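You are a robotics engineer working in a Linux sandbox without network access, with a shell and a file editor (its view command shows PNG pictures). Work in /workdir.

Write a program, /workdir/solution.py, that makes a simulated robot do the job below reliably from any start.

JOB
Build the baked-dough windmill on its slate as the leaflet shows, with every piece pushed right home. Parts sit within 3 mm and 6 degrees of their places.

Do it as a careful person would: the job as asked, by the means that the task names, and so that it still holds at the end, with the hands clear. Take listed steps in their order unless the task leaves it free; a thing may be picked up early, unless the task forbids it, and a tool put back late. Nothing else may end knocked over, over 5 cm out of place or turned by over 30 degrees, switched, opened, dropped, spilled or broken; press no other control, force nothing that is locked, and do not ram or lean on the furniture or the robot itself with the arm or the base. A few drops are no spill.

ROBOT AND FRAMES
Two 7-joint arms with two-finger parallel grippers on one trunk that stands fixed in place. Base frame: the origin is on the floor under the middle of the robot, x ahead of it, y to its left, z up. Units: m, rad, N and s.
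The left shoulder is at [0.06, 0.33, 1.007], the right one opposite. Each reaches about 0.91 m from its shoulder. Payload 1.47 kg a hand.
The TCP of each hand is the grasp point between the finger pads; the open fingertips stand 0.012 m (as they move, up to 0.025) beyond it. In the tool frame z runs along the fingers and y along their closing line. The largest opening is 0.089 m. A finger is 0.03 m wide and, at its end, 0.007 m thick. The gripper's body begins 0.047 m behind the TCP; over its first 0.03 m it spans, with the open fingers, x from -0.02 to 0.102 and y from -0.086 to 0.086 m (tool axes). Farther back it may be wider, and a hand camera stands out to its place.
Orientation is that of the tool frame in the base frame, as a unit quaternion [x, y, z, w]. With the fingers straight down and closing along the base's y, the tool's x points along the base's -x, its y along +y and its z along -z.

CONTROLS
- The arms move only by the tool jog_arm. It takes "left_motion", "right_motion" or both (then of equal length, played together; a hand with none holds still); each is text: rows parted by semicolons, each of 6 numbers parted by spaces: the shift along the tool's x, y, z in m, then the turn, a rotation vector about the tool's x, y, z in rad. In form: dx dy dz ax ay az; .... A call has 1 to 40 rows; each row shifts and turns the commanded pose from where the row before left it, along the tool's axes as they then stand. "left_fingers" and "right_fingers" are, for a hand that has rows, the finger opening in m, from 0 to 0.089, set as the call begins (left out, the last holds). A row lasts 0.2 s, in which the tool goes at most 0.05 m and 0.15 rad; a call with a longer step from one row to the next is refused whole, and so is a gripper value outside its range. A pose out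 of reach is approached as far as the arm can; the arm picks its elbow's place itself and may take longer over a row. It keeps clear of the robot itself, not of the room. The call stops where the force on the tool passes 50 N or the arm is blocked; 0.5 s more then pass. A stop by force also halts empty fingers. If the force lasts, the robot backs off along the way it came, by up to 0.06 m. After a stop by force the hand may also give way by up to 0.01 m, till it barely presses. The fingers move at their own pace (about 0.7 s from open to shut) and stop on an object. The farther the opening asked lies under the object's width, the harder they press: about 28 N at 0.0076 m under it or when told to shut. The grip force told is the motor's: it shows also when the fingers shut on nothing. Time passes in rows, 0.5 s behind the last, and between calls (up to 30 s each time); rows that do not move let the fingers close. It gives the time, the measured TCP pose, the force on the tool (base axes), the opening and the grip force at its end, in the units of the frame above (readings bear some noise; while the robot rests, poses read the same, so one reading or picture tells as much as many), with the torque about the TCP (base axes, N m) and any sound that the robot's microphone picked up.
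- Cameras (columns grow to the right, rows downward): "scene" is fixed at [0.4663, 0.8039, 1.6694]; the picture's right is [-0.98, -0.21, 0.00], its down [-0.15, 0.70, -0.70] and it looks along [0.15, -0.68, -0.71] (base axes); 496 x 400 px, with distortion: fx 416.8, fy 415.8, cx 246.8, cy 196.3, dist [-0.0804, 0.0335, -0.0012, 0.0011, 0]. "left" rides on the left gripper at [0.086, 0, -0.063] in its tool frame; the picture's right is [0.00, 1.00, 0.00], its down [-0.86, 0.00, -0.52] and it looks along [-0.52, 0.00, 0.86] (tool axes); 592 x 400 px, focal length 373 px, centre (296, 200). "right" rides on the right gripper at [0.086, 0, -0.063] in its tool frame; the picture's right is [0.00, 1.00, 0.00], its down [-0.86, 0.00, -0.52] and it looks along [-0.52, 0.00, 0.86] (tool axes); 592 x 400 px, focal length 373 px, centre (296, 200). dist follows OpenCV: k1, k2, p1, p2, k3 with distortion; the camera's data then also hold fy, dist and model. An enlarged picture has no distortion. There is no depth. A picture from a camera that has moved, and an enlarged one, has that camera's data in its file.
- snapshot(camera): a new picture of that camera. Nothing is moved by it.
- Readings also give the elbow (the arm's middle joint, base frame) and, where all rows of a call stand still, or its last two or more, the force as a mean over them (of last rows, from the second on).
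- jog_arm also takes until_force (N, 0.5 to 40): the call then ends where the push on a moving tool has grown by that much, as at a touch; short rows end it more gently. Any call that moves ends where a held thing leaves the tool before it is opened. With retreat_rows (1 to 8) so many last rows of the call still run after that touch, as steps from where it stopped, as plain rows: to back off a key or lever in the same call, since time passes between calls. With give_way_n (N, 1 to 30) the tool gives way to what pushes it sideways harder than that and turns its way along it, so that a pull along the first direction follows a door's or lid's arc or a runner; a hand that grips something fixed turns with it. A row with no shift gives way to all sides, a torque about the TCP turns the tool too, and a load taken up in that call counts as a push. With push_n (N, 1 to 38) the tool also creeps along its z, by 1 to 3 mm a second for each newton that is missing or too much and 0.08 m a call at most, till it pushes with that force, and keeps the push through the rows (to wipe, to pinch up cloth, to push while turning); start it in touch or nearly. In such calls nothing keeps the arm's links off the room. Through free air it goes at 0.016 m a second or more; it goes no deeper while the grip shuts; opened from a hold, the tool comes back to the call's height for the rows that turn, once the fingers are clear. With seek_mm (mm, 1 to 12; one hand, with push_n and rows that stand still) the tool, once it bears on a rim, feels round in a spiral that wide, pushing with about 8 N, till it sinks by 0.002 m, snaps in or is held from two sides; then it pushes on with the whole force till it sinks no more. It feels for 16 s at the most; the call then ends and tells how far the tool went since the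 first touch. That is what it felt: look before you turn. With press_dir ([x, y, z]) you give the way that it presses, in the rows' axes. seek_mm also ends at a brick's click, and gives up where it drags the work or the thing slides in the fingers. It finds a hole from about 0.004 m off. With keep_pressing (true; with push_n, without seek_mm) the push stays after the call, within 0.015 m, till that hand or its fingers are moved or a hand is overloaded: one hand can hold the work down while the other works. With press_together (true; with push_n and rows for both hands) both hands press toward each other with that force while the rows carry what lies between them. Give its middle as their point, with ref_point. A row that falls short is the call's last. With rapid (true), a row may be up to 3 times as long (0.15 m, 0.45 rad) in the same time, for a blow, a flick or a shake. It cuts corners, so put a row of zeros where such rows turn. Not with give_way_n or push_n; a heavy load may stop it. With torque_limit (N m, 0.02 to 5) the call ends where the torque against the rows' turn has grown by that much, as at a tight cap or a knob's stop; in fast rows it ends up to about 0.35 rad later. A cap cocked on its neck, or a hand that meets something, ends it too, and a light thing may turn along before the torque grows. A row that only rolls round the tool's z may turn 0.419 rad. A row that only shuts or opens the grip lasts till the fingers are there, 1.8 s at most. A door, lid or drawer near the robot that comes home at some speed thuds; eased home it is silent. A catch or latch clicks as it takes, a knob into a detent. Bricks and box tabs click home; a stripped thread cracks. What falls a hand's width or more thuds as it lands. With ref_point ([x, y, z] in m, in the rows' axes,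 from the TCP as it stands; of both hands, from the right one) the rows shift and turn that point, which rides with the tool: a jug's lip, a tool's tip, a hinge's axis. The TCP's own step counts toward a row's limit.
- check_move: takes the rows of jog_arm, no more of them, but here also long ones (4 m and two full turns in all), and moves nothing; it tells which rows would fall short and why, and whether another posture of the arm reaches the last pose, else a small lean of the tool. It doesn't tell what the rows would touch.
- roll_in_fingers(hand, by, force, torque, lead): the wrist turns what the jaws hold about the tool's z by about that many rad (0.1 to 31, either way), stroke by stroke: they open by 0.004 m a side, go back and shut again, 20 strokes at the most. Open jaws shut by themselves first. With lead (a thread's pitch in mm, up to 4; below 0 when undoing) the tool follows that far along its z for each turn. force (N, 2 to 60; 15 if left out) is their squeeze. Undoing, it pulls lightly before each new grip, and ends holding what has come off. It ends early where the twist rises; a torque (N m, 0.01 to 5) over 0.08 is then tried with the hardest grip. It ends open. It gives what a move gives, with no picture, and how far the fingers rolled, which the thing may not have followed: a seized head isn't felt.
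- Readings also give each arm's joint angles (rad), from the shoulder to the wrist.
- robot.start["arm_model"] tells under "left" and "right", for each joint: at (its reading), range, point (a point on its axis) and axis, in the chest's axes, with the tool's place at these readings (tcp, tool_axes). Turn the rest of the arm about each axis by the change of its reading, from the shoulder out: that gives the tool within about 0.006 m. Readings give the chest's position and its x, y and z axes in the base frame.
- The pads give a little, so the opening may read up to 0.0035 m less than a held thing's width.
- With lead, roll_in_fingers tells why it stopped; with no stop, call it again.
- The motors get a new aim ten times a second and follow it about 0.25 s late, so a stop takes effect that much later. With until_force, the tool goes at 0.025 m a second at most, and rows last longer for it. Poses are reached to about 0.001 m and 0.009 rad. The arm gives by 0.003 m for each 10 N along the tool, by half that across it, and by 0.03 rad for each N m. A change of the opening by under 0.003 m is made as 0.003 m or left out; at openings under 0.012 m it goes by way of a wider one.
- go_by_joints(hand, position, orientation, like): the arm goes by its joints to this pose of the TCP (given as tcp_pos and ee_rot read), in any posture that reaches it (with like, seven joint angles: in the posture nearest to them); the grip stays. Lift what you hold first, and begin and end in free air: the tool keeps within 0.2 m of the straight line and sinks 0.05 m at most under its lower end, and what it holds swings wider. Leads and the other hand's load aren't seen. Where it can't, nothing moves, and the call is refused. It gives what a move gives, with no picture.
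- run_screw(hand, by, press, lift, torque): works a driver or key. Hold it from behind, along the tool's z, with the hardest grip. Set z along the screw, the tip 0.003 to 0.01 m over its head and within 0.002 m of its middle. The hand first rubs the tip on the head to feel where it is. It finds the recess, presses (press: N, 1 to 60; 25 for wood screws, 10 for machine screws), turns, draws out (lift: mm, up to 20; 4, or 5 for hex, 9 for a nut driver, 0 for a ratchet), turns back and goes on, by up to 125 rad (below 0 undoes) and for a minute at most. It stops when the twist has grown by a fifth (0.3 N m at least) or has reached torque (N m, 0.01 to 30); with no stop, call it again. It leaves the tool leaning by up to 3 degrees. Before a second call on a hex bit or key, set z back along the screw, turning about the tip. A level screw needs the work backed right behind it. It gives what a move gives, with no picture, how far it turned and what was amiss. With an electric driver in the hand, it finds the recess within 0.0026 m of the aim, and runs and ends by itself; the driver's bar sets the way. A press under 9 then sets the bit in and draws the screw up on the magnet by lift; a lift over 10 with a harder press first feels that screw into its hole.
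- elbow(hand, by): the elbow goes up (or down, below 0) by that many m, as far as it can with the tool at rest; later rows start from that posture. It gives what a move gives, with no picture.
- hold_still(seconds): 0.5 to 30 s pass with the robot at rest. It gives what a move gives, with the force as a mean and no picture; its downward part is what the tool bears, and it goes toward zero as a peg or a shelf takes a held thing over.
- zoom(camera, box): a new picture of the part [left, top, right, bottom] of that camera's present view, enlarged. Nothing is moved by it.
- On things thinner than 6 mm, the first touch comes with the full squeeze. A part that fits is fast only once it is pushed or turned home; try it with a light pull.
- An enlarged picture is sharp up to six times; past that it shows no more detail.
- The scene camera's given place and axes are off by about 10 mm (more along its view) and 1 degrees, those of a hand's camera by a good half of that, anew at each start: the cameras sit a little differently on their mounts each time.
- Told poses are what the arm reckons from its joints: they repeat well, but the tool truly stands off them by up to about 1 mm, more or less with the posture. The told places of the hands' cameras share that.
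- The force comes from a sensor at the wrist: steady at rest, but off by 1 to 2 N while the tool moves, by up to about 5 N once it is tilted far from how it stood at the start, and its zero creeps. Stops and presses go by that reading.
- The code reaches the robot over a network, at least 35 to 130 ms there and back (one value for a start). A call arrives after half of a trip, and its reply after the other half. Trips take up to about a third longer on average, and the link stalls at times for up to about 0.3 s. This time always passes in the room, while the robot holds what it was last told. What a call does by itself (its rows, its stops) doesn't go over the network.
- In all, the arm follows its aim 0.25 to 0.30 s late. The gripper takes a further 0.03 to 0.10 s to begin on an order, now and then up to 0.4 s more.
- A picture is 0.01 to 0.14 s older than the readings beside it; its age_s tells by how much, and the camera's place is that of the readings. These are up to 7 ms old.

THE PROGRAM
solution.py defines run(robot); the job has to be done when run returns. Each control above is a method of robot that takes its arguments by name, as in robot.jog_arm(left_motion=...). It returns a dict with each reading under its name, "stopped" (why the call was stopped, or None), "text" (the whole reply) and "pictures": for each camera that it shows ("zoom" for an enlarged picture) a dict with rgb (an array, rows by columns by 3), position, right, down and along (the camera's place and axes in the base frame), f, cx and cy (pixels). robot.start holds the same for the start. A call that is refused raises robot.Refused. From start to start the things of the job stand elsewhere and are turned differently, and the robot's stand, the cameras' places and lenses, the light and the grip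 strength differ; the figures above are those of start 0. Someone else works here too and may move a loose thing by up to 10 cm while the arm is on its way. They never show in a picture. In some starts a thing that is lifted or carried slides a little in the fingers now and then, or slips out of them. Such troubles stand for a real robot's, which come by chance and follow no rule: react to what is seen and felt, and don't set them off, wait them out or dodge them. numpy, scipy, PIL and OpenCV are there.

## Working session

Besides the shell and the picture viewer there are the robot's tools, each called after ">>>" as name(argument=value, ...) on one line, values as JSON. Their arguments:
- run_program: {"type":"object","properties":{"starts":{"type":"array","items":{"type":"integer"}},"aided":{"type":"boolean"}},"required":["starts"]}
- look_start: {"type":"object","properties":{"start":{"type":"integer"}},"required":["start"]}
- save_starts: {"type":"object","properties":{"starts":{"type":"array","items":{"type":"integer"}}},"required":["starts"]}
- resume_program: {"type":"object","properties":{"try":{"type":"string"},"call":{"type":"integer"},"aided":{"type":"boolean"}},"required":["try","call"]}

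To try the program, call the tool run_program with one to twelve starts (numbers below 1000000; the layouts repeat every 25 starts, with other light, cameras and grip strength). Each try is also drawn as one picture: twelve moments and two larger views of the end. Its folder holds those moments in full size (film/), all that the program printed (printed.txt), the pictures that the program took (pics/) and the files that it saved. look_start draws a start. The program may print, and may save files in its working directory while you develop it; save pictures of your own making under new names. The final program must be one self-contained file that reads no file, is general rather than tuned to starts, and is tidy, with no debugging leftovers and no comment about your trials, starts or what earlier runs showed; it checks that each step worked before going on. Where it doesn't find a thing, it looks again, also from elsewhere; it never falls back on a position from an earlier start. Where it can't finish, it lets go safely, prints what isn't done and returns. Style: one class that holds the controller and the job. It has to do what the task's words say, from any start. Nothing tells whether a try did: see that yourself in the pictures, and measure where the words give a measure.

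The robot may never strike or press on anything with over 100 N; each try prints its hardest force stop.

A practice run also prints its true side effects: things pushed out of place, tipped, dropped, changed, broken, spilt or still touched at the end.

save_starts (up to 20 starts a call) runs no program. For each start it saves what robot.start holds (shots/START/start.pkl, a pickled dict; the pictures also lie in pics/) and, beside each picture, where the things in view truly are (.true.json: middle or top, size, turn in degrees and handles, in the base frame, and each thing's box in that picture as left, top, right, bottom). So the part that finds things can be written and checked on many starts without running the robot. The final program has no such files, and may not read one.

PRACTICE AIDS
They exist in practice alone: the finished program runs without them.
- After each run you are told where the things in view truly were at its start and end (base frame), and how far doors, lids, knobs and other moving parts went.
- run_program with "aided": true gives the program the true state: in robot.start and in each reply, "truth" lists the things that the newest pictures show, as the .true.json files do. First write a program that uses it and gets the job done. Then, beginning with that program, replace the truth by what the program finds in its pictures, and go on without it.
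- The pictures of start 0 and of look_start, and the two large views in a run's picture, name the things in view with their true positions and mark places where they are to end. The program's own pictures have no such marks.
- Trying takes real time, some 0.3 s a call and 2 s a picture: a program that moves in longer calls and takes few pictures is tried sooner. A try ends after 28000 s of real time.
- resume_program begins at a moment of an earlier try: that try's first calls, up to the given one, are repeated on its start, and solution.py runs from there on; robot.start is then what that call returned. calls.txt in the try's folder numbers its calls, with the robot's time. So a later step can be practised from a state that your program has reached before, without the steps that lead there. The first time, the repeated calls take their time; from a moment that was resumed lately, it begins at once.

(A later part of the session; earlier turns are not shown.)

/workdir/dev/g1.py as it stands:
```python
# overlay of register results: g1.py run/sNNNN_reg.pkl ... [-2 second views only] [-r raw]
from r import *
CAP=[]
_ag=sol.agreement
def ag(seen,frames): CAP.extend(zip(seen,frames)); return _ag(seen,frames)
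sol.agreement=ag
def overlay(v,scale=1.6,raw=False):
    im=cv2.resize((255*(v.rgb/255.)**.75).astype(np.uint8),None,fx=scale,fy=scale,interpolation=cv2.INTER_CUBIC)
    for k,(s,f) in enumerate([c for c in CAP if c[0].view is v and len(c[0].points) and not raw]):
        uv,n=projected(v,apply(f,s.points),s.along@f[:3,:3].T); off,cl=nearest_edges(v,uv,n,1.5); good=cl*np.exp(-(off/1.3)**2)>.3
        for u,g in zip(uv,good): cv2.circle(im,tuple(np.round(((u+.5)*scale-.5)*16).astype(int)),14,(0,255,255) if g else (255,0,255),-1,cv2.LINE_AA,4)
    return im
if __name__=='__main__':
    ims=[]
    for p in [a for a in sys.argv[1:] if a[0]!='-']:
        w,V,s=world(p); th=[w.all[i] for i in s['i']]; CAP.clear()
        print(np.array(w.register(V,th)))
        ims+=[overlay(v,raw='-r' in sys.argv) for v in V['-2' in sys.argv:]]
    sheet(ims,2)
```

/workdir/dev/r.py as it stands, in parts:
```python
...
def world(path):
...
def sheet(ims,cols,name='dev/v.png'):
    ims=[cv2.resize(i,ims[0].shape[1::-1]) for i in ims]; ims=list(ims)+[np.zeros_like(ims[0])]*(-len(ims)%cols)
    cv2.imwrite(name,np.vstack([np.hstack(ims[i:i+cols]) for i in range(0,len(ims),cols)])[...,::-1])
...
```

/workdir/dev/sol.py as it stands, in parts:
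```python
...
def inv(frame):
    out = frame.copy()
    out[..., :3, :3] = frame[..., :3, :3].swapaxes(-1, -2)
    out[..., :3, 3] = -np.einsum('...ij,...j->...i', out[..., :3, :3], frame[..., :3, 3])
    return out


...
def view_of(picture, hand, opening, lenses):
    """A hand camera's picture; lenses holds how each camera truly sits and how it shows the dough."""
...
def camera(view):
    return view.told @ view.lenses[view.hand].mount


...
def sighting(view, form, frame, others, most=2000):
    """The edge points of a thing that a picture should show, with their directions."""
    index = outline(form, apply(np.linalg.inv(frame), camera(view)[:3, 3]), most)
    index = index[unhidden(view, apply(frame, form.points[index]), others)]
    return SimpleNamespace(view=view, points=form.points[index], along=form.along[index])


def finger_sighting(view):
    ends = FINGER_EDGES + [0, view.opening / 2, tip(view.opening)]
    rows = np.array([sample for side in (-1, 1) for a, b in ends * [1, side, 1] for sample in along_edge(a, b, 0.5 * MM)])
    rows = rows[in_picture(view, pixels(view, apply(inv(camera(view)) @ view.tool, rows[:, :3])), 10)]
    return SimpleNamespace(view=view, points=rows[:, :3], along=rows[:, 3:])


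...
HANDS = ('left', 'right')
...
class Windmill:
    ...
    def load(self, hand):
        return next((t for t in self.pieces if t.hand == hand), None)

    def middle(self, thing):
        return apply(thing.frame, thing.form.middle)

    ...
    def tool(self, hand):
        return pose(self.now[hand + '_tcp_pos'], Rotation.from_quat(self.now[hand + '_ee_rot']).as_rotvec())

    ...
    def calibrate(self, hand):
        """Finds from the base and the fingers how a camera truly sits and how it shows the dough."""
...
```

View /workdir/dev/v.png

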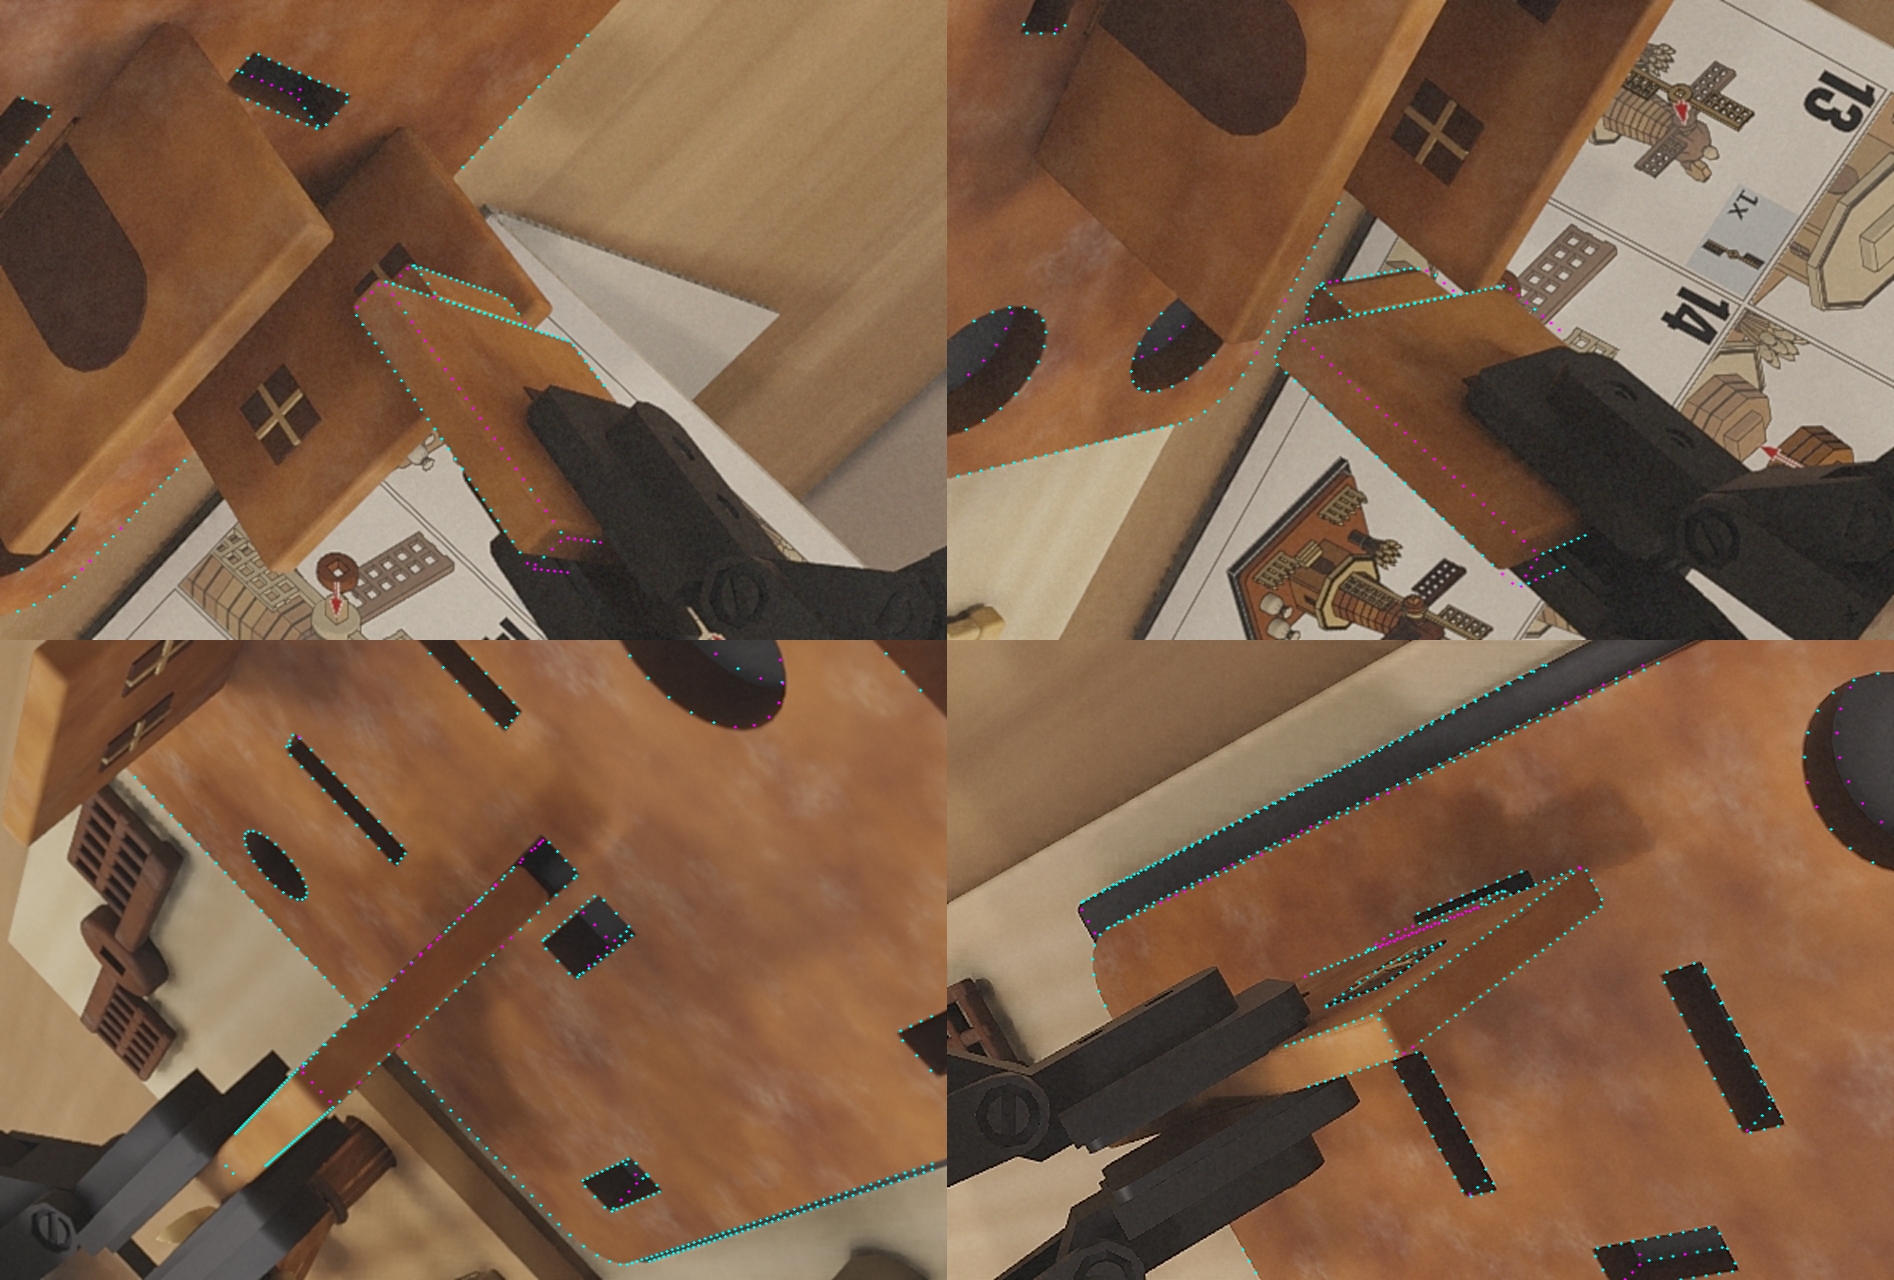

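```bash
cd /workdir && cat > dev/c1.py <<'EOF'
# calibration replay: c1.py run_dir hand
from r import *
import g1
def cal_views(d,hand,w):
    calls=[int(l.split()[0]) for l in open(d+'/calls.txt') if l.split()[-1] in('snapshot','zoom')] if glob.glob(d+'/calls.txt') else None
    fs=sorted((f for f in glob.glob(d+f'/pics/*_{hand}.png') if '/000_' not in f))
    fs=fs[1:4] if hand=='left' else fs[:3]; V=[]
    for f in fs:
        p=json.load(open(f[:-3]+'json')); p['rgb']=np.array(Image.open(f).convert('RGB')); v=view_of(p,hand,.0887,w.lenses); v.rgb=p['rgb']; V.append(v)
    return V
def setup(d,hand):
    w,_,s=world(sorted(glob.glob(d+'/s*_cal.pkl'))[hand=='right']); V=cal_views(d,hand,w); it=iter(V)
    w.overview=lambda *a,**k:[next(it)]; b=[x for x in s['truth'] if x['name']=='windmill base'][0]
    return w,V,b
if __name__=='__main__':
  for d in sorted(glob.glob(sys.argv[1])):
    for hand in HANDS:
        try: w,V,b=setup(d,hand)
        except Exception as e: continue
        log=[]; adj=sol.adjust
        def a2(*a,**k):
            n,c=adj(*a,**k); log.append(n.copy()); return n,c
        sol.adjust=a2; w.calibrate(hand); sol.adjust=adj
        print(d[5:],hand[0],b['centre'][:2],'base-only',log[1][:3]*1000,log[1][3:6]*1000,'final',log[3][:3]*1000,log[3][3:6]*1000,'err',(w.middle(w.base)-b['centre'])*1000)
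EOF
python dev/c1.py 'runs/01[78]_*'
```

```text
017_start100 l [0.76, -0.08] base-only [-3.89  3.8  -3.05] [5.31 1.74 0.15] final [-4.11  5.81 -6.47] [7.22 3.45 1.84] err [ 1.27 -2.25  1.62]
017_start100 r [0.76, -0.08] base-only [ -4.41   3.97 -12.33] [-0.14  8.94  0.72] final [ -4.68   4.31 -11.72] [1.46 9.75 2.43] err [ 0.34 -0.57  1.42]
017_start103 l [0.76, 0.02] base-only [ 2.4  -0.24 -0.52] [-0.37 -7.65  0.44] final [ 2.66  0.   -1.16] [-0.07 -7.86 -0.39] err [ 0.92 -0.44  0.33]
017_start103 r [0.76, 0.02] base-only [ -2.25   3.14 -15.74] [ 5.46  5.1  -3.99] final [ -1.43   2.31 -13.25] [ 5.82  2.65 -9.43] err [-1.96 -0.48 -0.74]
017_start105 l [0.66, -0.03] base-only [ -3.8   -0.56 -10.42] [-0.84 -5.83 -2.3 ] final [-3.67 -1.31 -9.83] [-2.06 -6.04 -2.71] err [ 0.34 -0.16 -0.31]
017_start105 r [0.66, -0.03] base-only [ 1.09  0.56 -1.45] [ 8.53  0.16 -0.39] final [ 0.93  0.04 -1.25] [ 7.12  0.05 -0.9 ] err [-1.99 -0.71 -0.36]
017_start106 l [0.66, 0.02] base-only [-2.95 -0.13  5.82] [-0.67 10.48 -1.95] final [-3.63 -0.1   5.85] [-0.69 12.69 -5.3 ] err [-0.74 -1.23 -0.01]
017_start106 r [0.66, 0.02] base-only [-0.62  1.61 -9.93] [ 1.39  2.36 -0.17] final [-1.03  1.31 -9.16] [1.18 3.24 4.56] err [-0.52  1.32 -0.28]
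017_start107 l [0.683, 0.057] base-only [-1.9   3.64 -3.79] [ 2.05  7.83 -0.57] final [-2.55  4.19 -4.51] [2.99 9.69 2.46] err [ 0.71 -0.7   0.38]
017_start107 r [0.683, 0.057] base-only [-4.56 -0.49  1.55] [-4.13 -4.65 -1.4 ] final [-4.26 -0.62  2.25] [-3.83 -5.15 -3.35] err [ 0.49 -0.85  0.05]
017_start110 l [0.71, 0.07] base-only [-2.04  2.58  0.79] [  6.09 -10.23  -0.93] final [-2.5   2.95  0.73] [ 7.16 -8.68  3.44] err [-0.3   0.58  0.03]
017_start110 r [0.71, 0.07] base-only [  8.52  -3.93 -12.76] [-1.47  5.51 -1.11] final [  8.6   -4.69 -11.77] [-2.22  4.26 -4.03] err [ 1.21  0.33 -0.4 ]
017_start111 l [0.66, 0.07] base-only [  3.97   2.49 -12.86] [-5.4   9.46  0.4 ] final [  3.97   2.45 -12.14] [-4.9   9.52  4.83] err [ 0.74  1.81 -0.4 ]
017_start111 r [0.66, 0.07] base-only [-5.57 -1.09  5.36] [9.13 0.46 0.17] final [-5.93 -1.45  5.  ] [7.91 1.3  3.73] err [ 1.27 -1.03 -0.12]
017_start113 l [0.66, -0.03] base-only [ 0.83  5.77 -4.89] [-3.43 -8.02 -1.45] final [ 1.06  5.61 -4.56] [-3.34 -8.52 -2.83] err [ 0.05 -0.58 -0.21]
017_start113 r [0.66, -0.03] base-only [-3.29 -2.51  6.69] [10.11  3.99 -0.3 ] final [-3.61 -2.99  6.96] [ 9.06  4.73 -5.85] err [-2.16  0.   -0.26]
017_start114 l [0.76, 0.02] base-only [2.99 0.49 0.56] [  5.95 -14.55   1.57] final [ 2.95  1.34 -0.48] [  7.44 -14.43  -7.68] err [0.47 1.02 0.54]
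017_start114 r [0.76, 0.02] base-only [  5.74  -0.67 -13.14] [-0.81 -6.64  1.73] final [  5.98  -0.67 -12.33] [-0.19 -8.04  5.67] err [-0.05  2.97  0.18]
017_start117 l [0.722, -0.077] base-only [4.84 2.1  2.58] [3.22 5.1  2.02] final [5.2  2.28 3.48] [ 4.68  3.77 -6.18] err [-0.1  -0.62 -0.43]
017_start117 r [0.722, -0.077] base-only [0.82 7.79 3.22] [-7.63  3.05 -0.85] final [0.6  6.63 3.27] [-9.81  3.78 -4.32] err [ 1.4   1.59 -0.35]
017_start120 l [0.61, 0.12] base-only [ 2.53  3.66 -4.1 ] [-11.33  -1.55  -0.69] final [ 1.94  3.52 -4.1 ] [-11.3   -0.19   3.35] err [-0.7  -0.75 -0.02]
017_start120 r [0.61, 0.12] base-only [ 2.32  0.1  -6.85] [-0.66  4.18  0.62] final [ 2.2  -0.48 -6.44] [-1.98  4.11  5.12] err [-0.78  1.37 -0.17]
017_start123 l [0.685, 0.047] base-only [-1.47 -0.95 -0.11] [12.07 -2.79 -0.19] final [-1.86 -0.65  0.27] [12.97 -1.65 -0.62] err [-0.35  0.   -0.21]
017_start123 r [0.685, 0.047] base-only [-4.5  -3.98 -3.55] [-13.47   0.17   6.79] final [-3.48 -2.86 -3.49] [-10.02  -1.61   4.09] err [ 0.46  2.22 -0.23]
018_start1 l [0.61, 0.02] base-only [ 1.95  1.32 -3.4 ] [ 0.51 -3.94 -1.8 ] final [ 1.98  1.3  -3.24] [ 0.73 -3.88  9.85] err [ 0.86  1.57 -0.1 ]
018_start1 r [0.61, 0.02] base-only [-5.    0.31 12.13] [  3.56 -10.3   -2.51] final [-5.51 -0.1  11.91] [ 2.53 -8.97  1.9 ] err [ 2.36 -0.15  0.03]
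018_start100 l [0.76, -0.08] base-only [-4.06  3.84 -3.11] [5.07 1.64 0.29] final [-4.05  5.81 -6.49] [7.25 2.92 1.74] err [ 1.47 -2.07  1.59]
018_start100 r [0.76, -0.08] base-only [ -4.24   3.93 -12.32] [-0.33  8.82  0.72] final [ -4.71   4.31 -11.73] [ 1.39 10.03  2.46] err [ 0.38 -0.61  1.4 ]
018_start105 l [0.66, -0.03] base-only [ -3.92  -0.62 -10.45] [-1.17 -5.57 -1.68] final [-3.65 -1.33 -9.82] [-2.29 -6.16 -2.94] err [ 0.33 -0.07 -0.33]
018_start105 r [0.66, -0.03] base-only [ 1.17  0.43 -1.48] [ 8.24 -0.14 -0.65] final [ 0.93  0.04 -1.26] [ 7.14  0.1  -0.92] err [-1.89 -0.9  -0.38]
```

```bash
cd /workdir && cat > dev/c2.py <<'EOF'
from c1 import *
ims=[]
for a in sys.argv[1:]:
    d,hand=a.split(':'); w,V,b=setup('runs/'+d,hand); w.calibrate(hand)
    for v in V:
        s=finger_sighting(v); g1.CAP[:]=[(s,inv(camera(v))@v.tool),(sighting(v,w.base.form,w.base.frame,v.screens),inv(camera(v))@w.base.frame)]
        ims.append(g1.overlay(v,1.5)); print(v.tool[:3,2],v.tool[:3,0])
sheet(ims,2)
EOF
python dev/c2.py 018_start100:left
```

```text
[ 0.22 -0.59 -0.78] [ 0.22 -0.75  0.63]
[ 0.45 -0.19 -0.87] [ 0.71 -0.52  0.48]
[ 0.55  0.06 -0.83] [0.77 0.33 0.54]
```

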